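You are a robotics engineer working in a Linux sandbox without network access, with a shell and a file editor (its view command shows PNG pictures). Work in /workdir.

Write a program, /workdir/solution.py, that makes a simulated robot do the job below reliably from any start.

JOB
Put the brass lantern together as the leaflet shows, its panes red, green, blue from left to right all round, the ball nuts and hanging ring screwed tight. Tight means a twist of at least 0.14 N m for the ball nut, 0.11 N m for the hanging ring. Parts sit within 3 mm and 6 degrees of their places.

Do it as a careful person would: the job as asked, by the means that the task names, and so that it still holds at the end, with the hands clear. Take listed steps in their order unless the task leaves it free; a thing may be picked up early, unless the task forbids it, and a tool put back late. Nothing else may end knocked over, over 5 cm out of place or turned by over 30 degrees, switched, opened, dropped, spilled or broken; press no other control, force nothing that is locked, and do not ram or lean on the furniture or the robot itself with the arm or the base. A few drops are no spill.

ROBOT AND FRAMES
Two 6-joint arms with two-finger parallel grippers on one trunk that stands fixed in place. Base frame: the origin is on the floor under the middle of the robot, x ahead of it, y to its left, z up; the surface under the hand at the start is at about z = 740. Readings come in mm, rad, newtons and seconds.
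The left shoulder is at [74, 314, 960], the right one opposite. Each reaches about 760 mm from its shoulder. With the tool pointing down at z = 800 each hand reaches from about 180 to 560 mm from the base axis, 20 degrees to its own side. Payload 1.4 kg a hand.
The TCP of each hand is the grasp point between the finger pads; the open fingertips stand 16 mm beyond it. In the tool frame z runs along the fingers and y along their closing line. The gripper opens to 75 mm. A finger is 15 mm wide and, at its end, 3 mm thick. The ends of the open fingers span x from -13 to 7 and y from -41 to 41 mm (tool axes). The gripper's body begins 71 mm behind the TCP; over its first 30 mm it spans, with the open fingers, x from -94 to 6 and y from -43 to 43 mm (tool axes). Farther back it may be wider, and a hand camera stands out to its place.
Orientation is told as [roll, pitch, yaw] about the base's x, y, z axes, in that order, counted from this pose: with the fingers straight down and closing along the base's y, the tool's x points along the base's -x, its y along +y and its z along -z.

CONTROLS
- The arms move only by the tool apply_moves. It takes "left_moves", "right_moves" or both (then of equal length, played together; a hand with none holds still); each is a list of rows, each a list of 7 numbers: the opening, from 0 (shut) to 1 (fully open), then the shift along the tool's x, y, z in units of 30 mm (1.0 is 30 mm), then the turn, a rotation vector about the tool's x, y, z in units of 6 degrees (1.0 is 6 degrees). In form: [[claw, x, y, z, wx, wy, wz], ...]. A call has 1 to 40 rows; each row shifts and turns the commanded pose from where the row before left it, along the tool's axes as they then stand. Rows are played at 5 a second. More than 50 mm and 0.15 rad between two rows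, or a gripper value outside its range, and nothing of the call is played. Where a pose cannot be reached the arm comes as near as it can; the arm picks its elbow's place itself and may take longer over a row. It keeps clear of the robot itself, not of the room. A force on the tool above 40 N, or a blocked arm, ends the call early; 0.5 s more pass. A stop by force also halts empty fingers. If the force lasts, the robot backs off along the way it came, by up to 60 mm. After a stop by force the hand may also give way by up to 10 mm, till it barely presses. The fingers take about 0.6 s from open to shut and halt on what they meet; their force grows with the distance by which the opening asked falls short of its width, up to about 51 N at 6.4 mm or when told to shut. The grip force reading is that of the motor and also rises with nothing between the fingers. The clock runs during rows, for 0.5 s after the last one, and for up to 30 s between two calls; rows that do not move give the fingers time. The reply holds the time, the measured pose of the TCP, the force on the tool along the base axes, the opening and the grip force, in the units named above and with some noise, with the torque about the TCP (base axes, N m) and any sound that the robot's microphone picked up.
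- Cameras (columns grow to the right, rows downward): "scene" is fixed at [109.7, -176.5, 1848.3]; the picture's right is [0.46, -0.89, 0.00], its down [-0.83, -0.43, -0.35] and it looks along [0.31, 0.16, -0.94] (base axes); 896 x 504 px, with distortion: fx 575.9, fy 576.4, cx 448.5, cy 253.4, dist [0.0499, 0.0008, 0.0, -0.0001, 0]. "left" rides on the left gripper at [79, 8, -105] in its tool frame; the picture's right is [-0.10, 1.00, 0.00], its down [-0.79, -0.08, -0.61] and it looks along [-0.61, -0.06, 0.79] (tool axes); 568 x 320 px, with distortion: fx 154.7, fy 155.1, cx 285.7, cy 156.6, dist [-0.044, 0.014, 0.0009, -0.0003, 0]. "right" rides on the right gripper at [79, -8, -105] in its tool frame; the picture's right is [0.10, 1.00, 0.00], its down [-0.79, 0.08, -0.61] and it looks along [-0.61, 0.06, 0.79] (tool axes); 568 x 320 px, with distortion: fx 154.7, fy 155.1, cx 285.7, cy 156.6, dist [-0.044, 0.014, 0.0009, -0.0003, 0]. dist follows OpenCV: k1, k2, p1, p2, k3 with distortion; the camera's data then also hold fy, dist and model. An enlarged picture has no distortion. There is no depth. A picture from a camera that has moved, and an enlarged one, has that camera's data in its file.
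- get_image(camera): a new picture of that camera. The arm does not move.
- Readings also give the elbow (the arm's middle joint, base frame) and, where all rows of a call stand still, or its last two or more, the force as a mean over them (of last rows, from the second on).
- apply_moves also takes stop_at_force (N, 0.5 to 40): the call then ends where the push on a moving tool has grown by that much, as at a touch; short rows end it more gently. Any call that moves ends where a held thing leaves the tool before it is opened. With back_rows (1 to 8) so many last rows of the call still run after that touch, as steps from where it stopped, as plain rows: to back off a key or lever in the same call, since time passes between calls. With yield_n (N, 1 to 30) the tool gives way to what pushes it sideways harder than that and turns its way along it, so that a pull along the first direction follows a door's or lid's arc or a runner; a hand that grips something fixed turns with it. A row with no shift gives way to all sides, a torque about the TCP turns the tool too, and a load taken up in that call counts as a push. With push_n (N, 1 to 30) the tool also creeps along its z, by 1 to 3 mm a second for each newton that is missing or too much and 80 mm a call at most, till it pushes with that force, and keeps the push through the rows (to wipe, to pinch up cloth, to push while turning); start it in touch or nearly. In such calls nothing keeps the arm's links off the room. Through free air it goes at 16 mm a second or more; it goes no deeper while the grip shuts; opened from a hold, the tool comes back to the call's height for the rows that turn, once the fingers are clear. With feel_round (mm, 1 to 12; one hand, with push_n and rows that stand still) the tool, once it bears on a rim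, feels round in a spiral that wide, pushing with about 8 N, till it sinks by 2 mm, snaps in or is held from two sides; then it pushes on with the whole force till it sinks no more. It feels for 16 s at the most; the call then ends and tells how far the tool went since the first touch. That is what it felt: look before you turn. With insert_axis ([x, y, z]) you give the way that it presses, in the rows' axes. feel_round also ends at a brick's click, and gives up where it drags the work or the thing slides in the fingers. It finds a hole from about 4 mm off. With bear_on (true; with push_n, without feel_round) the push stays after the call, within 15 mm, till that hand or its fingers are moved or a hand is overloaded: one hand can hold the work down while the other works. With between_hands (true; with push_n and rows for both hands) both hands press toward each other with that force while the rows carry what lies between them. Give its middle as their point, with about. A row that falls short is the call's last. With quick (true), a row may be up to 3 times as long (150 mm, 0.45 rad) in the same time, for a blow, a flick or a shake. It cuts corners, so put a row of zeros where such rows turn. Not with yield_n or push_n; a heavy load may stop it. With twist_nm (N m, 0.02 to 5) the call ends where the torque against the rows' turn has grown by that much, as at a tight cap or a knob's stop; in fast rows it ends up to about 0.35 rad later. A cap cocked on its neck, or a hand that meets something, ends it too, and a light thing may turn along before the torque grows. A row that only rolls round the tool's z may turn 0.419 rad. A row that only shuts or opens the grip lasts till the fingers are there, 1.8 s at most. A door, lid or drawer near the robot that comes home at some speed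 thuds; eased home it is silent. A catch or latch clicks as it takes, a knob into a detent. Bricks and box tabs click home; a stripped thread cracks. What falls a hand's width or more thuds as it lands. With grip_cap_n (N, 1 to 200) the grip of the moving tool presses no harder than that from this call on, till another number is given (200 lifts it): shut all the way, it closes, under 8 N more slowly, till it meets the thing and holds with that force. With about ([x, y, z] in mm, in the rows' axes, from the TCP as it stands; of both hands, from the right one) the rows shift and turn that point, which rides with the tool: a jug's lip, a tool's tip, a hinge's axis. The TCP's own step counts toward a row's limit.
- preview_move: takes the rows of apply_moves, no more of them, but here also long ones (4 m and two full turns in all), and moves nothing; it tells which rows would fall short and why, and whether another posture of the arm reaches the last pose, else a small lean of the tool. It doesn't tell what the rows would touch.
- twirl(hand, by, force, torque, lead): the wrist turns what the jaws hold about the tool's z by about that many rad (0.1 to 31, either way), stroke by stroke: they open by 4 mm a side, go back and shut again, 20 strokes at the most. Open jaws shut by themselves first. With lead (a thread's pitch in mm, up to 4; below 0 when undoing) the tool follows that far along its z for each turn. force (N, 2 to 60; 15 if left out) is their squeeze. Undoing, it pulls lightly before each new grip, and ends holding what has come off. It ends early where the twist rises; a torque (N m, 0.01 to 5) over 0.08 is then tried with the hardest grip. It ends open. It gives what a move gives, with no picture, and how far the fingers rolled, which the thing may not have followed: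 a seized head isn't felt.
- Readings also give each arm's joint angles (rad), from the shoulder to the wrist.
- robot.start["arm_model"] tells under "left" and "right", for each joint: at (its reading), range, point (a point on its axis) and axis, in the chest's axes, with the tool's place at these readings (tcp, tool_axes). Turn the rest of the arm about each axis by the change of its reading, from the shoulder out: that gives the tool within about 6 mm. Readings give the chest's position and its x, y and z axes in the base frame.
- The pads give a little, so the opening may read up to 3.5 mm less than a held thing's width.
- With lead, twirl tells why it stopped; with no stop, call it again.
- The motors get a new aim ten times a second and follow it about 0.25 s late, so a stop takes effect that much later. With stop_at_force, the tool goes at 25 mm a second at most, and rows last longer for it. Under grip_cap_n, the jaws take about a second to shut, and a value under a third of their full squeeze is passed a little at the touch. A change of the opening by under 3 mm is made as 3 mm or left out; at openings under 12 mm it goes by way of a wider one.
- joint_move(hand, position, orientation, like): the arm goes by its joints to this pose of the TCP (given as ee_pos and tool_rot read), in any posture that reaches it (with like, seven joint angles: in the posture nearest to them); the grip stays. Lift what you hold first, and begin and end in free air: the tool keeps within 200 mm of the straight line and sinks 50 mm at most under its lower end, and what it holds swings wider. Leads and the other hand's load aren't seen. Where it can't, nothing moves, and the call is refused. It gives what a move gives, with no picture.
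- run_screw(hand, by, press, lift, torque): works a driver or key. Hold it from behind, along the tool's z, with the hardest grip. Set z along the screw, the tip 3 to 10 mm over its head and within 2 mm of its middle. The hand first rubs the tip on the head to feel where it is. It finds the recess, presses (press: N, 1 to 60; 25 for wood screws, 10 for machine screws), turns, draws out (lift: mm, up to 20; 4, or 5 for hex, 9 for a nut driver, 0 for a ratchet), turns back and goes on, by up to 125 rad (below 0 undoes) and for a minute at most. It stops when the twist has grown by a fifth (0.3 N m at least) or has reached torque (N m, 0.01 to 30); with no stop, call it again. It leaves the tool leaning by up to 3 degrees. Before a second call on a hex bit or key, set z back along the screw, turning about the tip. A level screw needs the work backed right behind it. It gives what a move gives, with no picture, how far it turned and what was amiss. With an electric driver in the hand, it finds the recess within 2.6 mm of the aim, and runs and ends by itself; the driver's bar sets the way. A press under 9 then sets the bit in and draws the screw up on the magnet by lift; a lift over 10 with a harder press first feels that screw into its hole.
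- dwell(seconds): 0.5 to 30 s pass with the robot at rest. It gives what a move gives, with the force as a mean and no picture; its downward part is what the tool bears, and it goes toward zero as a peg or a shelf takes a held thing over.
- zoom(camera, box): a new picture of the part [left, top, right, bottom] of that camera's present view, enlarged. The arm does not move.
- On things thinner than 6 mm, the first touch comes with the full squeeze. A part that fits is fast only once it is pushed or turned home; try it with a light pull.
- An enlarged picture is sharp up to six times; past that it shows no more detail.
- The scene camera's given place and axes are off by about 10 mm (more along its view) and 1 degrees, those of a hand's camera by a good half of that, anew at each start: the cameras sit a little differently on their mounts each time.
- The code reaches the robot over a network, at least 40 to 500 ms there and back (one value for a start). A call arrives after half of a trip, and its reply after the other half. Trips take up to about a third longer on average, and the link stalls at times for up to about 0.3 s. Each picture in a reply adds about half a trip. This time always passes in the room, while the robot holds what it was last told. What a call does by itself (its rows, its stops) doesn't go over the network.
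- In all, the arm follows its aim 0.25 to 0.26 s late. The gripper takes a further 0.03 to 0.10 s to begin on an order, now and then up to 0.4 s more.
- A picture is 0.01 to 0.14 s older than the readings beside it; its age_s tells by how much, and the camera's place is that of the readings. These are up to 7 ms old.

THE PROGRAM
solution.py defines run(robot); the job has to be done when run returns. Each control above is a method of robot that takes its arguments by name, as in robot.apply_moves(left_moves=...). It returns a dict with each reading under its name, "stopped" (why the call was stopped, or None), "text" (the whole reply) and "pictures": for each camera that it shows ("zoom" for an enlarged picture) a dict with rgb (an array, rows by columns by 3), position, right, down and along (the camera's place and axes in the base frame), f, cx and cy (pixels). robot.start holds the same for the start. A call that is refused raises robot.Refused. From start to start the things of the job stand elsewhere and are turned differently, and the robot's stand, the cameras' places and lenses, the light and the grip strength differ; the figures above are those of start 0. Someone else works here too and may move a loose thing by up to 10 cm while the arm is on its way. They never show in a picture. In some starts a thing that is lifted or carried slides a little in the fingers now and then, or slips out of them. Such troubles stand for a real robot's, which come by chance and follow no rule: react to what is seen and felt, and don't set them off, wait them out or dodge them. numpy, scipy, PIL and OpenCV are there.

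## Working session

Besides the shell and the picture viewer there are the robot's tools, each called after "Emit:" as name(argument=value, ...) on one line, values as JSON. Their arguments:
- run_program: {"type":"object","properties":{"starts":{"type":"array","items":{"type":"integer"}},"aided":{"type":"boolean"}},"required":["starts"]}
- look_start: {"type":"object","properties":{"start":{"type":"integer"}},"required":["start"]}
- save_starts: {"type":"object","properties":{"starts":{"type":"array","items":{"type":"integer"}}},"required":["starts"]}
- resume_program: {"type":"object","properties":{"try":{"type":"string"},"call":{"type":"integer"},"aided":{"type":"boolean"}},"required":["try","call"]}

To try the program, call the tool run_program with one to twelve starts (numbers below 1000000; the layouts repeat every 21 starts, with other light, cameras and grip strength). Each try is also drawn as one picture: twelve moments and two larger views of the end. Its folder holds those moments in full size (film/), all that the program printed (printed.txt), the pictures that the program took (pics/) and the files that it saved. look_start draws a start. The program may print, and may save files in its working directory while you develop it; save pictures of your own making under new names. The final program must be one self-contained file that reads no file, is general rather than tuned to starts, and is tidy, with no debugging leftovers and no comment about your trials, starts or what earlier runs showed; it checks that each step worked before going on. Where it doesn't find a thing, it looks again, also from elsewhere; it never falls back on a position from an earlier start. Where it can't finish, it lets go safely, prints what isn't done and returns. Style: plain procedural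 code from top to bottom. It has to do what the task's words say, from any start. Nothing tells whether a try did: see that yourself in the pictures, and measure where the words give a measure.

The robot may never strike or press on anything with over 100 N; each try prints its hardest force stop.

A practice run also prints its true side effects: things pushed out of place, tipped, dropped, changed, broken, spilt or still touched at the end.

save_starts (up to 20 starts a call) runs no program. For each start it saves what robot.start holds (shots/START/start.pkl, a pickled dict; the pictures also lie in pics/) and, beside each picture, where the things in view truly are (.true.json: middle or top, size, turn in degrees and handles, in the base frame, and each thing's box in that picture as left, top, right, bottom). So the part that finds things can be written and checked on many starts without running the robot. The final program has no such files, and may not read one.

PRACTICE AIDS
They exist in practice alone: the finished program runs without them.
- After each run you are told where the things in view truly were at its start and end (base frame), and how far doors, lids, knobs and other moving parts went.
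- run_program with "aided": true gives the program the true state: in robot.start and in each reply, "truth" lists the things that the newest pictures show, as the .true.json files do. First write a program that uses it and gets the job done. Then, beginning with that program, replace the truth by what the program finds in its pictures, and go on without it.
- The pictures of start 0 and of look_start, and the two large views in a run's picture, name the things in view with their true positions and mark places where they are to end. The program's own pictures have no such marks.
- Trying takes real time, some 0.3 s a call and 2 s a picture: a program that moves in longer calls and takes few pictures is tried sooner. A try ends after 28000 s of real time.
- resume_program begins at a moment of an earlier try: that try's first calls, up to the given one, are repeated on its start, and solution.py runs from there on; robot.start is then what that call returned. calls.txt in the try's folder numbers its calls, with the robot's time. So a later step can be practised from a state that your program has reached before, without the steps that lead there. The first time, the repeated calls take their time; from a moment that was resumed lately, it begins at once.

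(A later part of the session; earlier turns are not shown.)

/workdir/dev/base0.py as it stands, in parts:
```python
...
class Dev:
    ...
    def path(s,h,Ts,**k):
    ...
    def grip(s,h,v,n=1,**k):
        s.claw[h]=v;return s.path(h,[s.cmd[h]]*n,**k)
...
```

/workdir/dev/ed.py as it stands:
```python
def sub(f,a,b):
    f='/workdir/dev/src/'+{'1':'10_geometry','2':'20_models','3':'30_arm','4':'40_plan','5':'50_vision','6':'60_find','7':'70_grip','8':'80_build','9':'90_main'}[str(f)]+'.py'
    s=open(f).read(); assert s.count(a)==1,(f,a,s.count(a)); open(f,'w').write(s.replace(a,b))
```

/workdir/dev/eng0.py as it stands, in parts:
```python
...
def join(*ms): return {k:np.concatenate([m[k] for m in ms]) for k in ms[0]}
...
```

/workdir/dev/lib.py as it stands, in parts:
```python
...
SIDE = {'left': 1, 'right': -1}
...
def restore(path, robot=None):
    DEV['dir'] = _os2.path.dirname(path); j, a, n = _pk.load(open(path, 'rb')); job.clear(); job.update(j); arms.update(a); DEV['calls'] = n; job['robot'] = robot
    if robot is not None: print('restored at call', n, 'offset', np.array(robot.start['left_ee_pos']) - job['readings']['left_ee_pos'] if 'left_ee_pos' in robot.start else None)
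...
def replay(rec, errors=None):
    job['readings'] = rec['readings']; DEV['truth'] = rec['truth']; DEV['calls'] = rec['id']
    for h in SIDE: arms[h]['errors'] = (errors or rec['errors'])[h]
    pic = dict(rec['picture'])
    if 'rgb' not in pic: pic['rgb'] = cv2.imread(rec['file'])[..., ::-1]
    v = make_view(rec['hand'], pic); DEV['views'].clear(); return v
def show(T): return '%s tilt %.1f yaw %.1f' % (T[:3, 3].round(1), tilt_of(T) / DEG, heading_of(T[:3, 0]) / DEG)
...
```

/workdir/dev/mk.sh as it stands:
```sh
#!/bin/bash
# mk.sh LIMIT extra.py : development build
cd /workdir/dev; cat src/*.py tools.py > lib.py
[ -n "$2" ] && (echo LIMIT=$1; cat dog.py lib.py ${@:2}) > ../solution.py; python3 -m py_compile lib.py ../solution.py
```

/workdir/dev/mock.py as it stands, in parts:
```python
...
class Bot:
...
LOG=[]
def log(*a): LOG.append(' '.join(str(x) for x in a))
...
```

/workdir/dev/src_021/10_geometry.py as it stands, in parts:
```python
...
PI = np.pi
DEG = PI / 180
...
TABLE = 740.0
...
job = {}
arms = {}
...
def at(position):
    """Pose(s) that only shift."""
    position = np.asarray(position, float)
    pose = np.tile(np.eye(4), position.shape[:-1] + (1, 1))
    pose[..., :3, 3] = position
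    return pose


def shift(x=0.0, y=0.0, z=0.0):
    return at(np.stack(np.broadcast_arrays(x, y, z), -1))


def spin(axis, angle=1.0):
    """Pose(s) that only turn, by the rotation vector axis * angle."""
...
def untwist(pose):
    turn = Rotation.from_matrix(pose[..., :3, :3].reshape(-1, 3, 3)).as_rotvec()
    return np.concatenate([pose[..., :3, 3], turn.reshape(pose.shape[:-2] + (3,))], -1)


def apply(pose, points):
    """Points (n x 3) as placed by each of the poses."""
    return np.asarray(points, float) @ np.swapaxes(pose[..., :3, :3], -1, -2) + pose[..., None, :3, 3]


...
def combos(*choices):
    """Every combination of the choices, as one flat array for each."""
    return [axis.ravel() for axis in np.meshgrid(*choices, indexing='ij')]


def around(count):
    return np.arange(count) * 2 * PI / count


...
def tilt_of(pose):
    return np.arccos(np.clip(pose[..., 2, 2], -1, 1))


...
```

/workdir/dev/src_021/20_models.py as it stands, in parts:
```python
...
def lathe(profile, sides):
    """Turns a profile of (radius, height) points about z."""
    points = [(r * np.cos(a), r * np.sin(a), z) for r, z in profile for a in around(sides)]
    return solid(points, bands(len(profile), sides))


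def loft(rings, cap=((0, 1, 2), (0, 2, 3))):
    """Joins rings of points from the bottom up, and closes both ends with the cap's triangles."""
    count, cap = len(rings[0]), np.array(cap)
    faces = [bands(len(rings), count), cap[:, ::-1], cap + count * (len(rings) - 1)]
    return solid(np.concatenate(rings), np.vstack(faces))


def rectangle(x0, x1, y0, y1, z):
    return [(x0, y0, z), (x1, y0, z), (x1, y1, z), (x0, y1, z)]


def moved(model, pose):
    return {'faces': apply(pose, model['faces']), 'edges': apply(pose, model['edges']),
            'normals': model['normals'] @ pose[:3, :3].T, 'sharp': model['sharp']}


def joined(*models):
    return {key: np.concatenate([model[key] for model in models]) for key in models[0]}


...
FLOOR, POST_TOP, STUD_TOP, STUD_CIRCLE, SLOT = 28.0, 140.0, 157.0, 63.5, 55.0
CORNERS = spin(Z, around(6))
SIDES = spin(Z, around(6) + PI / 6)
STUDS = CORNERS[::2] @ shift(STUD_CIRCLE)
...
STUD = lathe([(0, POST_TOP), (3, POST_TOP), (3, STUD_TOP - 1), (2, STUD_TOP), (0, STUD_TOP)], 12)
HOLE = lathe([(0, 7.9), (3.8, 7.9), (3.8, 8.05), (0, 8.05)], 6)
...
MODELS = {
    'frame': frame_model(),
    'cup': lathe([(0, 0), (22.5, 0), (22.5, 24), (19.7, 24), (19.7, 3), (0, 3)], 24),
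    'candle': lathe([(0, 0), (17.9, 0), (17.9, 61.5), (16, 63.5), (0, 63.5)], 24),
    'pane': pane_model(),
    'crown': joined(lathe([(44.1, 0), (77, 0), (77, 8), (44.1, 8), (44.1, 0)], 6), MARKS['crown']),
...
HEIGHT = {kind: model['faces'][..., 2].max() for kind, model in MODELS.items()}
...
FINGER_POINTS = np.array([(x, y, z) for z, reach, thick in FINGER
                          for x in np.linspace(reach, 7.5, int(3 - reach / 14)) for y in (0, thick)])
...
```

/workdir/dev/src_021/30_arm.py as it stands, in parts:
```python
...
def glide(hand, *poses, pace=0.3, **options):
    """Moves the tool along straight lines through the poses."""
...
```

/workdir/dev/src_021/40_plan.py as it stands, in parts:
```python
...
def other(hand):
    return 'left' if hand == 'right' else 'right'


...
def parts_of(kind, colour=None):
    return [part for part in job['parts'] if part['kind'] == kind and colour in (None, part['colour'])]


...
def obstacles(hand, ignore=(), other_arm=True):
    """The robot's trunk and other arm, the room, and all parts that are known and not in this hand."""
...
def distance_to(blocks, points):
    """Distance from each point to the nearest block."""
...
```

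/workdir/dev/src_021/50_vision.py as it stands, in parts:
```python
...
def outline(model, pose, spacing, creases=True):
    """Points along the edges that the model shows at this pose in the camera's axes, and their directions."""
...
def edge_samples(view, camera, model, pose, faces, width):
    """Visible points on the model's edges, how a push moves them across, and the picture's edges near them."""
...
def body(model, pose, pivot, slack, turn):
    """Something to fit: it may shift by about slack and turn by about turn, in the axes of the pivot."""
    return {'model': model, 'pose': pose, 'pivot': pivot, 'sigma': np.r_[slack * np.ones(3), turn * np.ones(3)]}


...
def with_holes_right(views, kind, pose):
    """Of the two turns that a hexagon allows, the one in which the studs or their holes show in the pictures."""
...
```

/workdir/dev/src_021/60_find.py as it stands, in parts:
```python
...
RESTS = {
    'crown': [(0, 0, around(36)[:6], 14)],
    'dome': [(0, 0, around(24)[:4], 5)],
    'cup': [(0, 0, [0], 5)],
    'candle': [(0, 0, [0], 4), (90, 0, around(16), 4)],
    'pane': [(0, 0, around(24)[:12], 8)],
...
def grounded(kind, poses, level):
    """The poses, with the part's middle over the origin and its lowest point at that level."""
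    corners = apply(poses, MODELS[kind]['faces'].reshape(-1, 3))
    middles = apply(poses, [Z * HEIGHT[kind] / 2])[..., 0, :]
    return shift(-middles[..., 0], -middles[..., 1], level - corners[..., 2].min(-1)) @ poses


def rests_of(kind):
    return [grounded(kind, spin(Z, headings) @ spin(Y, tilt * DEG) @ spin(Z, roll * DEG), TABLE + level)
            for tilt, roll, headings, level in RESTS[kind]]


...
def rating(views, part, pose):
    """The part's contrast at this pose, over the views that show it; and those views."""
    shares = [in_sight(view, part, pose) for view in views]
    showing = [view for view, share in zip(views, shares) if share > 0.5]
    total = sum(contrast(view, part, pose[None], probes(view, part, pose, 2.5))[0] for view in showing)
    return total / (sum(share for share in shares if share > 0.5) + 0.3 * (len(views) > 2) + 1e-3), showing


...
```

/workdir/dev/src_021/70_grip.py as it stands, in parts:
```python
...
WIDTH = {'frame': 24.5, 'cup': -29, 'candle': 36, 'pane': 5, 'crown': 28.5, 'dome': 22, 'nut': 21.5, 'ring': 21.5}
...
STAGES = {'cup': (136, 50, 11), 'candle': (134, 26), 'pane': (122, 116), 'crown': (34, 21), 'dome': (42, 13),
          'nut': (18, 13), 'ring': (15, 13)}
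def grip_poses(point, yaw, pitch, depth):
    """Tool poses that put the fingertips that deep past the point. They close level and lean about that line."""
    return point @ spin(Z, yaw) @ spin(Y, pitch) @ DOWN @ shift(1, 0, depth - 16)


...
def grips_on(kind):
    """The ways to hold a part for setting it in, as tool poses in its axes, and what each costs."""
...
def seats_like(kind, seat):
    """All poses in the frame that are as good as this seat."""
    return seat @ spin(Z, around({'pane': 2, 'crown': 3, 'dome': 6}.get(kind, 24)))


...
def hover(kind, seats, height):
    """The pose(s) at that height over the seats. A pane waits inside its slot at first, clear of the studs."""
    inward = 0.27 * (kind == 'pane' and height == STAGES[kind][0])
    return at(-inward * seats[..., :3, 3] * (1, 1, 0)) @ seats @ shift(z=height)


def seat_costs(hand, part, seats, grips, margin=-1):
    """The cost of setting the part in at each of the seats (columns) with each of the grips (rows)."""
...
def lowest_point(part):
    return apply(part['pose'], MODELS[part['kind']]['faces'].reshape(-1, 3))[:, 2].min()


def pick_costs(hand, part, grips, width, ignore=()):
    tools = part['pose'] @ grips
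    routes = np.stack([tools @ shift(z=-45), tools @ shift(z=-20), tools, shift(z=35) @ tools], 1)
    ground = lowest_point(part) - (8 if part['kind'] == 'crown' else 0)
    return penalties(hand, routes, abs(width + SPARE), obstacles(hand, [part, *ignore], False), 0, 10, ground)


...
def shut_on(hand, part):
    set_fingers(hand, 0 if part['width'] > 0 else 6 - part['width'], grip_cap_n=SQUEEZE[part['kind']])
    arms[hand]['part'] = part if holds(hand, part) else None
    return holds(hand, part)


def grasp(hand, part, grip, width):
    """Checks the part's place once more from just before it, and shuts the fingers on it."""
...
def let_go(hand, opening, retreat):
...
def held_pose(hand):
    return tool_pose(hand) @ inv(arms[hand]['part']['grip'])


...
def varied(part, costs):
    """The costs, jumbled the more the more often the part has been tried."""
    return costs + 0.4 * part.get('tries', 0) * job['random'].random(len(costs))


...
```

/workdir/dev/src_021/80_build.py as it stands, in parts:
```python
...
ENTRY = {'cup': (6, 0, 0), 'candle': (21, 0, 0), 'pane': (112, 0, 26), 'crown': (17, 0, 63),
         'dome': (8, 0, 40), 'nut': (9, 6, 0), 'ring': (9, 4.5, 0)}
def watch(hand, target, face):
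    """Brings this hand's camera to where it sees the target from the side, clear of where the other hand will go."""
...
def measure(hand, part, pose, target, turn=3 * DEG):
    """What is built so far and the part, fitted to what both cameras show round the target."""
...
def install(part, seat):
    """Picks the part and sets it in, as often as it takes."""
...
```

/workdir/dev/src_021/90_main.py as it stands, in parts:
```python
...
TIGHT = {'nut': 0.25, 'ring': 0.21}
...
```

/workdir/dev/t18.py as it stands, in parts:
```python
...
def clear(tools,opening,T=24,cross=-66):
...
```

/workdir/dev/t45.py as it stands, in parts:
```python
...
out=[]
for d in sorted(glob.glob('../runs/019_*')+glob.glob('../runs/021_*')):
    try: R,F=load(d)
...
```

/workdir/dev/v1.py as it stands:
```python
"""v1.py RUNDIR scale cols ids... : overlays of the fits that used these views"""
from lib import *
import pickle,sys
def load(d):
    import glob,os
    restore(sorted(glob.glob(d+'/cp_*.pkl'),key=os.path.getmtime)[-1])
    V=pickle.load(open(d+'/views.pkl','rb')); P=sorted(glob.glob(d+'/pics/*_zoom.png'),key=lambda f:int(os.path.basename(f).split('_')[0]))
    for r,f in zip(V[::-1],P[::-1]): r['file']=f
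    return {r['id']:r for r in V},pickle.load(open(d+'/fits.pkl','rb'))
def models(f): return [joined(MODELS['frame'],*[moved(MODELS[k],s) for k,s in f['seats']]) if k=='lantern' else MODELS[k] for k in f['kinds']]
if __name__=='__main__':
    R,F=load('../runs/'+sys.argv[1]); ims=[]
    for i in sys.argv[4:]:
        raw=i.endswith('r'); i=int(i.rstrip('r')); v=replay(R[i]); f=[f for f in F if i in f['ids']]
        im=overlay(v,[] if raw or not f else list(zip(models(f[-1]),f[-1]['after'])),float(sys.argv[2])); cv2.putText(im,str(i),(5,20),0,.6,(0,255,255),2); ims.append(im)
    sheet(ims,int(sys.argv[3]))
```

```bash
cd /workdir/dev; cat > /tmp/p1.py <<'E'
import sys; sys.path.insert(0,'/workdir/dev')
from ed import sub
sub(1,"BOARD = 8.0\n","")
# ---- models
sub(2,"""HOLE = lathe([(0, 7.9), (3.8, 7.9), (3.8, 8.05), (0, 8.05)], 6)
MARKS = {kind: joined(*[moved(mark, pose) for pose in STUDS]) for kind, mark in (('frame', STUD), ('crown', HOLE))}
""","""HOLE = lathe([(0, 7.9), (3.8, 7.9), (3.8, 8.05), (0, 8.05)], 6)
# What tells two turns of a part apart that have the same outline.
MARKS = {'frame': joined(*[moved(STUD, pose) for pose in STUDS]), 'crown': joined(*[moved(HOLE, pose) for pose in STUDS]),
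         'cup': lathe([(0, 23.9), (19.7, 23.9), (19.7, 24.05), (0, 24.05)], 24)}
""")
sub(2,"""GLASS = loft([rectangle(-22.3, 22.3, -1, 1, z) for z in (22, 50, 78, 106.3)])
""","""# What shows of a pane's glass when it stands in its holder, and when it lies.
GLASS = [loft([rectangle(-22.3, 22.3, -1, 1, z) for z in np.linspace(foot, 106.3, 4)]) for foot in (22, 3.7)]
""")
sub(2,"""BLOCKS = {
    'frame'""","""TURNOVER = {kind: shift(z=height) @ spin(Y, PI) for kind, height in HEIGHT.items()}
BLOCKS = {
    'frame'""")
sub(1,"""def heading_of(vector):""","""def lies(pose):
    return bool(tilt_of(pose) > 0.6)


def heading_of(vector):""")
# ---- vision
sub(5,"model, local = GLASS if part['kind'] == 'pane' else","model, local = GLASS[lies(pose)] if part['kind'] == 'pane' else")
sub(5,'''def with_holes_right(views, kind, pose):
    """Of the two turns that a hexagon allows, the one in which the studs or their holes show in the pictures."""
    marks, support = MARKS[kind], []
    for turned in (pose, pose @ CORNERS[1]):''','''def right_way_round(views, kind, pose):
    """Of the two turns that the outline allows, the one in which the studs, holes or rim show in the pictures."""
    marks, support = MARKS[kind], []
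    turns = pose, pose @ (TURNOVER[kind] if kind == 'cup' else CORNERS[1])
    for turned in turns:''')
sub(5,"""        support.append(sum(values) / (len(values) + 5))
    return pose @ CORNERS[int(support[1] > support[0])]""","""        support.append((sum(values) + 1.2) / (len(values) + 5))
    return turns[np.argmax(support)]""")
sub(6,"with_holes_right(","right_way_round(")
# ---- finding
sub(6,"""WOBBLE = {'pane'""","""# And the further ways after it has fallen.
FALLS = {
    'crown': [(0, 0, around(36)[:6], 3)],
    'dome': [(101, 30, around(24), 4), (120, 30, around(24), 4)],
    'cup': [(90, 0, around(16), 4)],
    'pane': [(90, 90, around(36)[:18], 4)],
}
WOBBLE = {'pane'""")
sub(6,"""def rests_of(kind):
    return [grounded(kind, spin(Z, headings) @ spin(Y, tilt * DEG) @ spin(Z, roll * DEG), TABLE + level)
            for tilt, roll, headings, level in RESTS[kind]]""","""def rests_of(part):
    kind = part['kind']
    return [grounded(kind, spin(Z, headings) @ spin(Y, tilt * DEG) @ spin(Z, roll * DEG), TABLE + level)
            for tilt, roll, headings, level in RESTS[kind] + FALLS.get(kind, []) * ('fallen' in part)]""")
sub(6,"""    guesses = [(*rating(views, part, pose), pose) for rests in rests_of(kind) for""","""    wobble = np.maximum(WOBBLE.get(kind, (4, 4, 6)), 6 * ('fallen' in part)) * DEG
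    guesses = [(*rating(views, part, pose), pose) for rests in rests_of(part) for""")
sub(6,"np.r_[3, 3, 3, np.array(WOBBLE.get(kind, (4, 4, 6))) * DEG]","np.r_[3, 3, 3, wobble]")
sub(6,"if kind == 'pane' and tilt_of(pose) < 0.3:","if kind == 'pane' and not lies(pose):")
sub(6,"if part['kind'] == 'pane' and tilt_of(part['pose']) < 0.3:","if part['kind'] == 'pane' and not lies(part['pose']):")
sub(6,"""    for attempt, reach in enumerate((25, 130, 25, 200, 25, 0, 25, 25)):
        if not reach:""","""    kind = part['kind']
    for attempt, reach in enumerate((25, 130, 25, 200, 25, 0, 25, 25)):
        if attempt == 3:
            part['fallen'] = True
        if not reach:""")
sub(6,"""            if reach == 25 and found['score'] > 0.45:
                return
    raise RuntimeError('the %s could not be measured' % part['kind'])""","""            if kind == 'crown' or (kind == 'cup' and 'fallen' in part):
                part['pose'] = right_way_round(views, kind, found['pose'])
            if reach == 25 and found['score'] > 0.45:
                return
    raise RuntimeError('the %s could not be measured' % kind)""")
# ---- gripping
sub(7,"""SPARE = 18.0
""","""SPARE = 18.0
# A pane that lies flat is held across its width, and is let go before the fingers reach the studs.
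ACROSS, ACROSS_END = 52.0, 38.0
""")
sub(7,'''def grips_on(kind):
    """The ways to hold a part for setting it in, as tool poses in its axes, and what each costs."""
    if kind == 'pane':
''','''def grips_on(part):
    """The ways to hold a part for setting it in, as tool poses in its axes, and what each costs."""
    kind = part['kind']
    if part['width'] == ACROSS:
        yaw, pitch = combos([-PI / 2, PI / 2], np.outer([-1, 1], np.linspace(0.75, 1.25, 6)).ravel())
        return grip_poses(shift(z=100), yaw, pitch, 0) @ shift(z=2 - 6.5 / np.tan(abs(pitch))), 2 * abs(pitch)
    if kind == 'pane':
''')
sub(7,"""        return grip_poses(SIDES[side] @ shift(52.4, 0, 4), yaw, pitch, 6), 1.5 * abs(pitch)""",
"""        depth = np.clip(lowest_point(part) - TABLE - 6, 3, 6)
        return grip_poses(SIDES[side] @ shift(52.4, 0, 4), yaw, pitch, depth), 1.5 * abs(pitch)""")
sub(7,"""    way = np.stack([hover(kind, seats, height) for height in (STAGES[kind][0], STAGES[kind][-1], 3)], 1)
""","""    heights = STAGES[kind][0], STAGES[kind][-1], ACROSS_END if part['width'] == ACROSS else 3
    way = np.stack([hover(kind, seats, height) for height in heights], 1)
""")
sub(7,"abs(WIDTH[kind]) + 3, blocks, margin, 9)","abs(part['width']) + 3, blocks, margin, 9)")
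sub(7,"""    ground = lowest_point(part) - (8 if part['kind'] == 'crown' else 0)
""","""    ground = max(lowest_point(part) - 8, TABLE - 2) if part['kind'] == 'crown' else lowest_point(part)
""")
sub(7,"""        glide(hand, shift(z=6) @ tool, pace=0.15)
""","""        glide(hand, shift(z=6) @ tool, pace=0.15, stop_at_force=22)
""")
sub(7,"""            part['pose'], arms[hand]['part'] = shift(*held_pose(hand)[:2, 3], TABLE), None
""","""            part.update(pose=shift(*held_pose(hand)[:2, 3], TABLE), fallen=True)
            arms[hand]['part'] = None
""")
sub(7,'''def pick_for(hand, part, seat):
    """Picks the part with a grip that lets it be set in. Gives None if there is no such grip."""
    kind = part['kind']
    grips, own_costs = grips_on(kind)
    for skew in np.array([0, 3, -3, 6, -6, 10, -10] if kind == 'pane' else [0]) * DEG:
        skewed = grips @ shift(z=8) @ spin(X, skew) @ shift(z=-8)
        costs = own_costs + pick_costs(hand, part, skewed, WIDTH[kind])
        best = np.argsort(costs)[:min(np.isfinite(costs).sum(), 120)]
        if len(best):
            costs = varied(part, costs[best]) + seat_costs(hand, part, seats_like(kind, seat), grips[best]).min(1)
            if costs.min() < np.inf:
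                choice = best[costs.argmin()]
                held = grasp(hand, part, skewed[choice], WIDTH[kind])
''','''def approaches(part, grips):
    """Tool poses that lead to these grips. A pane lines up with fingers that come askew, and its ends are alike."""
    if part['width'] == ACROSS:
        return [grips, TURNOVER['pane'] @ grips]
    skews = np.array([0, 3, -3, 6, -6, 10, -10] if part['kind'] == 'pane' else [0]) * DEG
    return [grips @ shift(z=8) @ spin(X, skew) @ shift(z=-8) for skew in skews]


def pick_for(hand, part, seat):
    """Picks the part with a grip that lets it be set in. Gives None if there is no such grip."""
    kind = part['kind']
    part['width'] = ACROSS if kind == 'pane' and lies(part['pose']) else WIDTH[kind]
    grips, own_costs = grips_on(part)
    for tools in approaches(part, grips):
        costs = own_costs + pick_costs(hand, part, tools, part['width'])
        best = np.argsort(costs)[:min(np.isfinite(costs).sum(), 120)]
        if len(best):
            costs = varied(part, costs[best]) + seat_costs(hand, part, seats_like(kind, seat), grips[best]).min(1)
            if costs.min() < np.inf:
                choice = best[costs.argmin()]
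                held = grasp(hand, part, tools[choice], part['width'])
''')
sub(7,"[27] * (kind == 'nut')","[27] * (kind in ('nut', 'dome'))")
sub(7,"""    return grips[usable], width

""","""    if part['kind'] == 'dome':
        usable &= distance_to(np.array(BLOCKS['dome']), apply(grips, FINGER_POINTS + Y * 13)).min(1) > 0
    return grips[usable], width

""")
# ---- building
sub(8,'''def watch(hand, target, face):''','''def watch(hand, target, face=None, unlike=()):''')
sub(8,"side, spread, margin=15, keep_off","side, spread, unlike, 15, keep_off")
sub(8,"""    if part['kind'] == 'pane' and arms[hand]['part'] is part:
        return body(""","""    if arms[hand]['part'] is part and part['width'] == WIDTH['pane']:
        return body(""")
sub(8,"A held pane can only","A pane held by its faces can only")
sub(8,"if found['scores'][1] < 0.45 < base['score']:","if found['scores'][1] < 0.45 < base['score'] and (kind != 'pane' or arms[hand]['part'] is part):")
sub(8,"""        if kind == 'pane':
            nudge -=""","""        if part['width'] == WIDTH['pane']:
            nudge -=""")
sub(8,"""    end = ENTRY[part['kind']][1]
    for _ in range(8):""","""    end = ACROSS_END if part['width'] == ACROSS else ENTRY[part['kind']][1]
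    for _ in range(8):""")
sub(8,'''def release(hand, part, seat, place, tight):''','''def check_seat(hand, part, seat):
    """Looks at a part that was let go, if need be from two places. Gives how far it is off its seat, or None."""
    pose, error = job['frame']['pose'] @ seat, None
    middle = (pose @ shift(z=HEIGHT[part['kind']] / 2))[:3, 3]
    for look in range(2):
        if look:
            watch(other(hand), middle, unlike=[arms[other(hand)]['goal']])
        base, found = measure(hand, part, pose, middle, 1 * DEG)
        part['pose'] = found['pose']
        if found['score'] > 0.35:
            error = untwist(inv(base['pose'] @ seat) @ found['pose'])
            if (abs(error[:3]) < (7, 4, 3)).all() and norm(error[3:5]) < 5 * DEG:
                part['seat'] = seat
                break
    return error


def release(hand, part, seat, place, tight):''')
sub(8,"""    let_go(hand, 75 if kind == 'ring' else part['width'] + 12, Z * {'cup': 110, 'candle': 85, 'ring': 8}.get(kind, 35))
""","""    opening = part['width'] + {'cup': 6, 'ring': 75}.get(kind, 12)
    let_go(hand, opening, Z * {'cup': 110, 'candle': 85, 'ring': 8}.get(kind, 35))
""")
sub(8,"""    pose = job['frame']['pose'] @ seat
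    base, found = measure(hand, part, pose, (pose @ shift(z=HEIGHT[kind] / 2))[:3, 3], 1 * DEG)
    part['pose'], error = found['pose'], untwist(inv(base['pose'] @ seat) @ found['pose'])
    if found['score'] < 0.35:
        return False
    if abs(error[2]) < 3 and abs(error[1]) < 4 and abs(error[0]) < 7 and norm(error[3:5]) < 5 * DEG:
        part['seat'] = seat
    elif kind not in TIGHT and norm(error[:2]) < 10 and norm(error[3:5]) < 12 * DEG:
        tool = at((found['pose'] - believed)[:3, 3]) @ tool
        glide(hand, shift(z=20) @ tool, tool, pace=0.2)
        if not shut_on(hand, part):
            let_go(hand, part['width'] + 12, Z * 60)
    return 'seat' in part
""","""    error = check_seat(hand, part, seat)
    if 'seat' in part or error is None or kind in TIGHT or part['width'] == ACROSS:
        return 'seat' in part
    if norm(error[:2]) < 10 and norm(error[3:5]) < 12 * DEG:
        tool = at((part['pose'] - believed)[:3, 3]) @ tool
        glide(hand, shift(z=20) @ tool, tool, pace=0.2)
        if not shut_on(hand, part):
            let_go(hand, opening, Z * 60)
    return False
""")
E
python3 /tmp/p1.py; grep -n "abs(opening)" src/70_grip.py; bash mk.sh; echo ok
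```

```text
139:        set_fingers(hand, abs(opening), grip_cap_n=200)
ok
```

```bash
cd /workdir/dev; python3 - <<'E'
from ed import sub
sub(7,"shift(z=2 - 6.5 / np.tan(abs(pitch)))","shift(z=3 - 6.5 / np.tan(abs(pitch)))")
sub(9,"""    except (RuntimeError, robot.Refused) as trouble:
        built""","""    except (RuntimeError, ValueError, robot.Refused) as trouble:
        built""")
sub(9,"""        except (RuntimeError, robot.Refused) as trouble:
            print('The %s""","""        except (RuntimeError, ValueError, robot.Refused) as trouble:
            print('The %s""")
E
bash mk.sh; cat > t46.py <<'E'
from v1 import *
import glob,os
for d in sorted(glob.glob('../runs/021_*')):
    R,F=load(d)
    fs=[f for f in F if f['kinds']==['cup'] and f['by']=='match' and len(f['ids'])==2 and f['ids'][0]>80 and f['ids'][1]-f['ids'][0]==2]
    if not fs: continue
    f=fs[0]; views=[replay(R[i]) for i in f['ids']]; pose=f['after'][0]; sup=[]
    for turned in (pose,pose@TURNOVER['cup']):
        values=[]
        for view in views:
            faces = apply(inv(view['camera']), np.concatenate([apply(turned, MODELS['cup']['faces']), view['blinds']]))
            _, _, offsets, weights = edge_samples(view, view['camera'], MARKS['cup'], turned, faces, 4)
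            values.extend((weights * (abs(offsets) < 2.5)).max(1))
        sup.append((round(float(sum(values)+1.2)/(len(values)+5),2),len(values)))
    print(os.path.basename(d),show(pose),sup,f['ids'])
E
python3 t46.py
cat > t47.py <<'E'
"""dry run of fall recoveries: t47.py kind tilt roll count"""
import mock,lib,sys
from mock import *
kind,tilt,roll,count=sys.argv[1],float(sys.argv[2]),float(sys.argv[3]),int(sys.argv[4])
def m2(views,part,*a,**k):
    P=part['pose']
    if 0.05<tilt_of(P)<0.6 and part['kind']!='crown': P=shift(*P[:2,3],TABLE)@spin(Z,heading_of(P[:3,0]))
    return {'pose':P,'score':.6}
lib.match=m2; lib.right_way_round=lambda v,k,p:p
cp={'cup':'1cup','pane':'6pane','crown':'9crown','dome':'13dome'}[kind]
for n in range(count):
    rnd=np.random.default_rng(n); run=['100','102','103','104','105','106'][n%6]
    restore(f'../runs/021_start{run}/cp_{cp}.pkl'); job['robot']=Bot(dict(job['readings'])); LOG.clear()
    part=next(p for p in parts_of(kind) if 'seat' not in p)
    for _ in range(99):
        s=rnd.uniform(0,.7); xy=(1-s)*part['pose'][:2,3]+s*job['frame']['pose'][:2,3]+rnd.normal(size=2)*40
        P=shift(*xy)@grounded(kind,spin(Z,rnd.uniform(0,2*PI))@spin(Y,tilt*DEG)@spin(Z,roll*DEG),TABLE)
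        if distance_to(obstacles('left',[part],False),apply(P,MODELS[kind]['faces'].reshape(-1,3))).min()>2: break
    part.update(pose=P,fallen=True); t0=time.time()
    seat={'cup':shift(z=FLOOR),'crown':shift(z=POST_TOP),'dome':shift(z=POST_TOP)}.get(kind)
    if kind=='pane':
        free=[s for s in SIDES@shift(SLOT,0,FLOOR)@spin(Z,PI/2) if all(norm((s-p['seat'])[:3,3])>20 for p in parts_of('pane') if 'seat' in p)]; seat=free[n%len(free)]
    try: lib.install(part,seat)
    except Exception: log(traceback.format_exc()[-400:])
    print(n,xy.round(),'head %.0f'%(heading_of(P[:3,2])/DEG),' '.join(LOG),'cpu %.0f'%(time.time()-t0),flush=True)
E
nproc; (python3 t47.py pane 90 90 14 > /tmp/o1 2>&1 & python3 t47.py dome 120 30 14 > /tmp/o2 2>&1 & python3 t47.py cup 90 0 6 > /tmp/o3 2>&1; python3 t47.py cup 180 0 5 >> /tmp/o3 2>&1; python3 t47.py crown 0 0 5 >> /tmp/o3 2>&1; wait); cut -c1-220 /tmp/o1 /tmp/o2 /tmp/o3
```

```text
021_start100 [ 462.5 -173.8  749.3] tilt 0.8 yaw -5.5 [(0.77, 150), (0.24, 0)] [109, 111]
021_start101 [ 439.6 -149.8  750.6] tilt 0.1 yaw -1.7 [(0.51, 156), (0.24, 0)] [107, 109]
021_start102 [ 443.3 -108.8  749.5] tilt 0.7 yaw -8.5 [(0.77, 146), (0.24, 0)] [108, 110]
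021_start103 [ 453.5 -267.9  749.1] tilt 1.3 yaw 4.0 [(0.8, 133), (0.24, 0)] [113, 115]
021_start104 [ 443.  -172.9  748.6] tilt 1.1 yaw -8.5 [(0.82, 156), (0.24, 0)] [123, 125]
021_start105 [ 481.2 -116.4  749.7] tilt 0.9 yaw 1.5 [(0.62, 146), (0.24, 0)] [105, 107]
021_start106 [ 448.3 -122.5  749.5] tilt 1.0 yaw -10.8 [(0.49, 148), (0.24, 0)] [108, 110]
021_start107 [ 452.1 -213.2  749. ] tilt 1.2 yaw -11.0 [(0.74, 162), (0.24, 0)] [124, 126]
021_start108 [ 394.7 -146.   748. ] tilt 16.7 yaw -5.4 [(0.67, 151), (0.24, 0)] [125, 127]
021_start109 [ 428.8 -179.2  749.8] tilt 1.1 yaw -5.1 [(0.52, 143), (0.24, 0)] [107, 109]
021_start110 [ 461.1 -169.4  749.6] tilt 1.1 yaw -4.2 [(0.75, 147), (0.24, 0)] [111, 113]
021_start111 [ 416.  -151.9  750.3] tilt 1.0 yaw -2.6 [(0.56, 165), (0.24, 0)] [133, 135]
2
0 [503. 117.] head -127 |pa ERROR the pane cannot be reached [503. 117. 743.] cpu 2
1 [430. 172.] head -18 |pa ERROR the pane cannot be reached [430. 172. 743.] cpu 2
2 [427.  59.] head 20 |pa ERROR the pane cannot be reached [427.  59. 743.] cpu 2
3 [512. 161.] head 113 |pa ERROR the pane cannot be reached [512. 161. 743.] cpu 1
4 [364. 232.] head 29 |pa ERROR the pane cannot be reached [364. 232. 743.] cpu 1
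5 [533. 245.] head 16 |pa ERROR the pane cannot be reached [533. 245. 743.] cpu 2
6 [459.  25.] head 135 |pa ERROR the pane cannot be reached [459.  25. 743.] cpu 3
7 [384. 174.] head -64 |pa ERROR the pane cannot be reached [384. 174. 743.] cpu 2
8 [364. -31.] head 19 |pa cpu 5
9 [425.  71.] head -5 |pa ERROR the pane cannot be reached [425.  71. 743.] cpu 2
10 [435. 171.] head -24 |pa ERROR the pane cannot be reached [435. 171. 743.] cpu 5
11 [570. 307.] head 10 |pa ERROR the pane cannot be reached [570. 307. 743.] cpu 2
12 [445. 104.] head 163 |pa ERROR the pane cannot be reached [445. 104. 743.] cpu 2
13 [370. 152.] head -67 |pa ERROR the pane cannot be reached [370. 152. 743.] cpu 2
0 [406. -85.] head 6 |do ERROR the dome cannot be reached [406. -85. 769.] cpu 1
1 [455. -97.] head -18 |do up100 cpu 6
2 [ 390. -292.] head 33 |do up27 cpu 7
3 [ 372. -240.] head -150 |do ERROR the dome cannot be reached [ 372. -240.  769.] cpu 1
4 [ 408. -110.] head 63 |do ERROR the dome cannot be reached [ 408. -110.  769.] cpu 2
5 [286. -52.] head 103 |do ERROR the dome cannot be reached [286. -52. 769.] cpu 2
6 [ 499. -239.] head 135 |do up18 cpu 9
7 [416. -95.] head 81 |do up100 cpu 7
8 [ 350. -309.] head -76 |do up18 cpu 7
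9 [ 371. -115.] head -80 |do up18 cpu 6
10 [326. -37.] head 54 |do ERROR the dome cannot be reached [326. -37. 769.] cpu 1
11 [ 452. -147.] head 10 |do ERROR the dome cannot be reached [ 452. -147.  769.] cpu 1
12 [ 517. -184.] head 65 |do up100 cpu 4
13 [ 504. -138.] head 1 |do ERROR the dome cannot be reached [ 504. -138.  769.] cpu 1
0 [378. -26.] head 6 |cu up18 cpu 8
1 [418. -20.] head -18 |cu up18 cpu 7
2 [ 402. -216.] head 33 |cu up18 cpu 7
3 [ 332. -138.] head -150 |cu up18 cpu 7
4 [397. -47.] head 63 |cu up100 up9 cpu 10
5 [304.  -6.] head 103 |cu up100 up9 cpu 11
0 [378. -26.] head -174 |cu up100 up9 cpu 7
1 [418. -20.] head 162 |cu up100 up9 cpu 4
2 [ 402. -216.] head -147 |cu up100 up9 cpu 4
3 [ 332. -138.] head 30 |cu up100 up9 cpu 4
4 [397. -47.] head -117 |cu up100 up9 cpu 5
0 [ 394. -172.] head 0 |cr cpu 1
1 [ 469. -375.] head 0 |cr cpu 2
2 [ 326. -101.] head 0 |cr cpu 1
3 [ 370. -392.] head 0 |cr cpu 1
4 [379. -76.] head 0 |cr cpu 1
```

```bash
cd /workdir/dev; cat > t48.py <<'E'
from lib import *
for n in range(14):
    rnd=np.random.default_rng(n); run=['100','102','103','104','105','106'][n%6]; kind='pane'
    restore(f'../runs/021_start{run}/cp_6pane.pkl')
    part=next(p for p in parts_of(kind) if 'seat' not in p)
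    for _ in range(99):
        s=rnd.uniform(0,.7); xy=(1-s)*part['pose'][:2,3]+s*job['frame']['pose'][:2,3]+rnd.normal(size=2)*40
        P=shift(*xy)@grounded(kind,spin(Z,rnd.uniform(0,2*PI))@spin(Y,90*DEG)@spin(Z,90*DEG),TABLE)
        if distance_to(obstacles('left',[part],False),apply(P,MODELS[kind]['faces'].reshape(-1,3))).min()>2: break
    part.update(pose=P,width=ACROSS)
    free=[s for s in SIDES@shift(SLOT,0,FLOOR)@spin(Z,PI/2) if all(norm((s-p['seat'])[:3,3])>20 for p in parts_of('pane') if 'seat' in p)]
    grips,own=grips_on(part); f=lambda c:''.join('x' if x<np.inf else '.' for x in c)
    print(n,xy.round(),'head %.0f'%(heading_of(P[:3,2])/DEG))
    for h in SIDE: print('  ',h,[f(pick_costs(h,part,t,52)) for t in approaches(part,grips)],'seat',[f(seat_costs(h,part,seats_like(kind,s),grips).min(1)) for s in free])
E
python3 t48.py
```

```text
0 [503. 117.] head -127
   left ['..xxxx............xxxxxx', '........................'] seat ['........................', 'x...........x...........', 'xxxxxxxx....xxxxxxxx....']
   right ['..................xxxxx.', '........................'] seat ['xxxxxxxx....xxxxxxxx....', '........................', 'xxxxxx......xxxxxx......']
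1 [430. 172.] head -18
   left ['........................', '........................'] seat ['........................', 'x...........x...........', 'xxxxxxxx....xxxxxxxx....']
   right ['........................', '........................'] seat ['xxxxxxxx....xxxxxxxx....', '........................', 'xxxxxx......xxxxxx......']
2 [427.  59.] head 20
   left ['........................', '........................'] seat ['........................', 'x...........x...........', 'xxxxxxxx....xxxxxxxx....']
   right ['........................', '........................'] seat ['.xxxxxxx.....xxxxxxx....', '........................', 'xxxxxx......xxxxxx......']
3 [512. 161.] head 113
   left ['........................', '........................'] seat ['........................', 'x...........x...........', 'xx....xx....xx....xx....']
   right ['........................', '........................'] seat ['xxxxxx......xxxxxx......', 'x...........x...........', 'xxxx........xxxx........']
4 [364. 232.] head 29
   left ['........................', '........................'] seat ['........................', 'x...........x...........', 'xxxxxxxx....xxxxxxxx....']
   right ['........................', '........................'] seat ['xxxxxxxx....xxxxxxxx....', '........................', 'xxxxxx......xxxxxx......']
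5 [533. 245.] head 16
   left ['........................', '........................'] seat ['........................', 'x...........x...........', '......xx..........xx....']
   right ['........................', '........................'] seat ['xxxxxx......xxxxxx......', 'x...........x...........', 'xxxx........xxxx........']
6 [459.  25.] head 135
   left ['........................', '........................'] seat ['........................', 'x...........x...........', 'xxxxxxxx....xxxxxxxx....']
   right ['........................', '........................'] seat ['xxxxxxxx....xxxxxxxx....', '........................', 'xxxxxx......xxxxxx......']
7 [384. 174.] head -64
   left ['.....x..................', '..xx..............xxx...'] seat ['........................', 'x...........x...........', 'xxxxxxxx....xxxxxxxx....']
   right ['..xxxx............x.....', '........................'] seat ['xxxxxxxx....xxxxxxxx....', '........................', 'xxxxxx......xxxxxx......']
8 [364. -31.] head 19
   left ['........................', '.....x.................x'] seat ['........................', 'x...........x...........', 'xxxxxxxx....xxxxxxxx....']
   right ['........................', '.......................x'] seat ['.xxxxxxx.....xxxxxxx....', '........................', 'xxxxxx......xxxxxx......']
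9 [425.  71.] head -5
   left ['........................', '........................'] seat ['........................', 'x...........x...........', 'xx....xx....xx....xx....']
   right ['........................', '........................'] seat ['xxxxxx......xxxxxx......', 'x...........x...........', 'xxxx........xxxx........']
10 [435. 171.] head -24
   left ['........................', '..................xxxxx.'] seat ['........................', 'x...........x...........', 'xxxxxxxx....xxxxxxxx....']
   right ['........................', '........................'] seat ['xxxxxxxx....xxxxxxxx....', '........................', 'xxxxxx......xxxxxx......']
11 [570. 307.] head 10
   left ['........................', '........................'] seat ['........................', 'x...........x...........', '......xx..........xx....']
   right ['........................', '........................'] seat ['xxxxxx......xxxxxx......', 'x...........x...........', 'xxxx........xxxx........']
12 [445. 104.] head 163
   left ['........................', '........................'] seat ['........................', 'x...........x...........', 'xxxxxxxx....xxxxxxxx....']
   right ['........................', '........................'] seat ['xxxxxxxx....xxxxxxxx....', '........................', 'xxxxxx......xxxxxx......']
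13 [370. 152.] head -67
   left ['........................', '..................x.....'] seat ['........................', 'x...........x...........', 'xxxxxxxx....xxxxxxxx....']
   right ['........................', '........................'] seat ['xxxxxxxx....xxxxxxxx....', '........................', 'xxxxxx......xxxxxx......']
```

```bash
cd /workdir/runs; for d in 0*_start*; do awk -v d=$d '/grasp [lr] /{k=$0; sub(/.*grasp /,"",k); split(k,a," "); kind=a[2]; n++} /held thing left|failed: lift/{print d, kind, "grasp#" n, substr($0,1,70)}' $d/printed.txt; done; ls -d 0*_start* | wc -l; grep -l "SEATED ring" 0*_start*/printed.txt | wc -l; grep -h "steer grip change" 019_*/printed.txt 021_*/printed.txt | awk '{m=0; for(i=8;i<=13;i++){v=$i<0?-$i:$i; if(v>m)m=v}; if(m>6)print}' | cut -c1-100
```

```text
010_start5  grasp#    ! apply_moves stopped in row 13 (left hand): the held thing left th
014_start2  grasp# [170 384s r311 c38] failed: lift right from pick_for
015_start2 cup grasp#3 [148 350s r307 c56] failed: lift right from pick_for
016_start24 frame grasp#1    ! apply_moves stopped in row 27 (right hand): the held thing left t
016_start24 frame grasp#4    ! apply_moves stopped in row 5 (left hand): the held thing left the
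016_start28 frame grasp#1    ! apply_moves stopped in row 4 (right hand): the held thing left th
016_start29 dome grasp#12    ! apply_moves stopped in row 1 (left hand): the held thing left the
016_start31 ring grasp#11    ! apply_moves stopped in row 4 (left hand): the held thing left the
016_start31 ring grasp#11 [342 564s r593 c58] failed: lift left from stand_up
017_start43 ring grasp#19    ! apply_moves stopped in row 5 (left hand): the held thing left the
017_start43 ring grasp#19 [787 1507s r1680 c100] failed: lift left from stand_up
017_start45 frame grasp#1    ! apply_moves stopped in row 7 (right hand): the held thing left th
017_start45 frame grasp#2    ! apply_moves stopped in row 6 (left hand): the held thing left the
019_start46 ring grasp#21    ! apply_moves stopped in row 7 (left hand): the held thing left the
019_start50 ring grasp#18    ! apply_moves stopped in row 38 (left hand): the held thing left th
019_start51 frame grasp#1    ! apply_moves stopped in row 5 (left hand): the held thing left the
019_start58 nut grasp#16    ! apply_moves stopped in row 5 (left hand): the held thing left the
019_start59 ring grasp#19    ! apply_moves stopped in row 4 (left hand): the held thing left the
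019_start59 ring grasp#19 [814 1323s r1732 c97] failed: lift left from stand_up
019_start59 ring grasp#21    ! apply_moves stopped in row 8 (left hand): the held thing left the
019_start59 ring grasp#21    ! apply_moves stopped in row 1 (left hand): the held thing left the
021_start103 candle grasp#4    ! apply_moves stopped in row 7 (right hand): the held thing left th
021_start106 ring grasp#19    ! apply_moves stopped in row 5 (left hand): the held thing left the
021_start106 ring grasp#19 [820 1762s r2038 c104] failed: lift left from stand_up
021_start108 ring grasp#21    ! apply_moves stopped in row 6 (left hand): the held thing left the
021_start108 ring grasp#21 [846 1432s r1870 c109] failed: lift left from pick_for
021_start109 nut grasp#14    ! apply_moves stopped in row 14 (left hand): the held thing left th
021_start110 dome grasp#16    ! apply_moves stopped in row 8 (right hand): the held thing left th
64
35
[306 524s r695 c59] steer grip change 10.0 0.1 0.8 0.1 -5.6 -0.3 
[414 705s r968 c68] steer grip change -18.6 -16.0 7.5 -9.8 7.2 9.2 FAILED
[449 742s r1035 c74] steer grip change 24.7 13.2 -5.5 9.5 -9.0 -9.6 
[378 738s r912 c69] steer grip change 3.8 0.1 -10.3 -0.0 -8.1 0.3 
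[333 553s r740 c62] steer grip change -6.5 0.0 -0.9 0.1 1.3 0.8 
[410 771s r989 c70] steer grip change -2.5 -0.6 6.5 -0.2 -0.0 -0.6 
[463 917s r1065 c77] steer grip change -0.8 0.6 -6.4 0.9 -0.8 -0.4 
[427 720s r948 c78] steer grip change -0.6 1.4 -6.7 -0.5 -1.8 -0.3 
[303 577s r746 c64] steer grip change -7.1 -0.6 -0.2 -0.3 4.6 -2.0 
```

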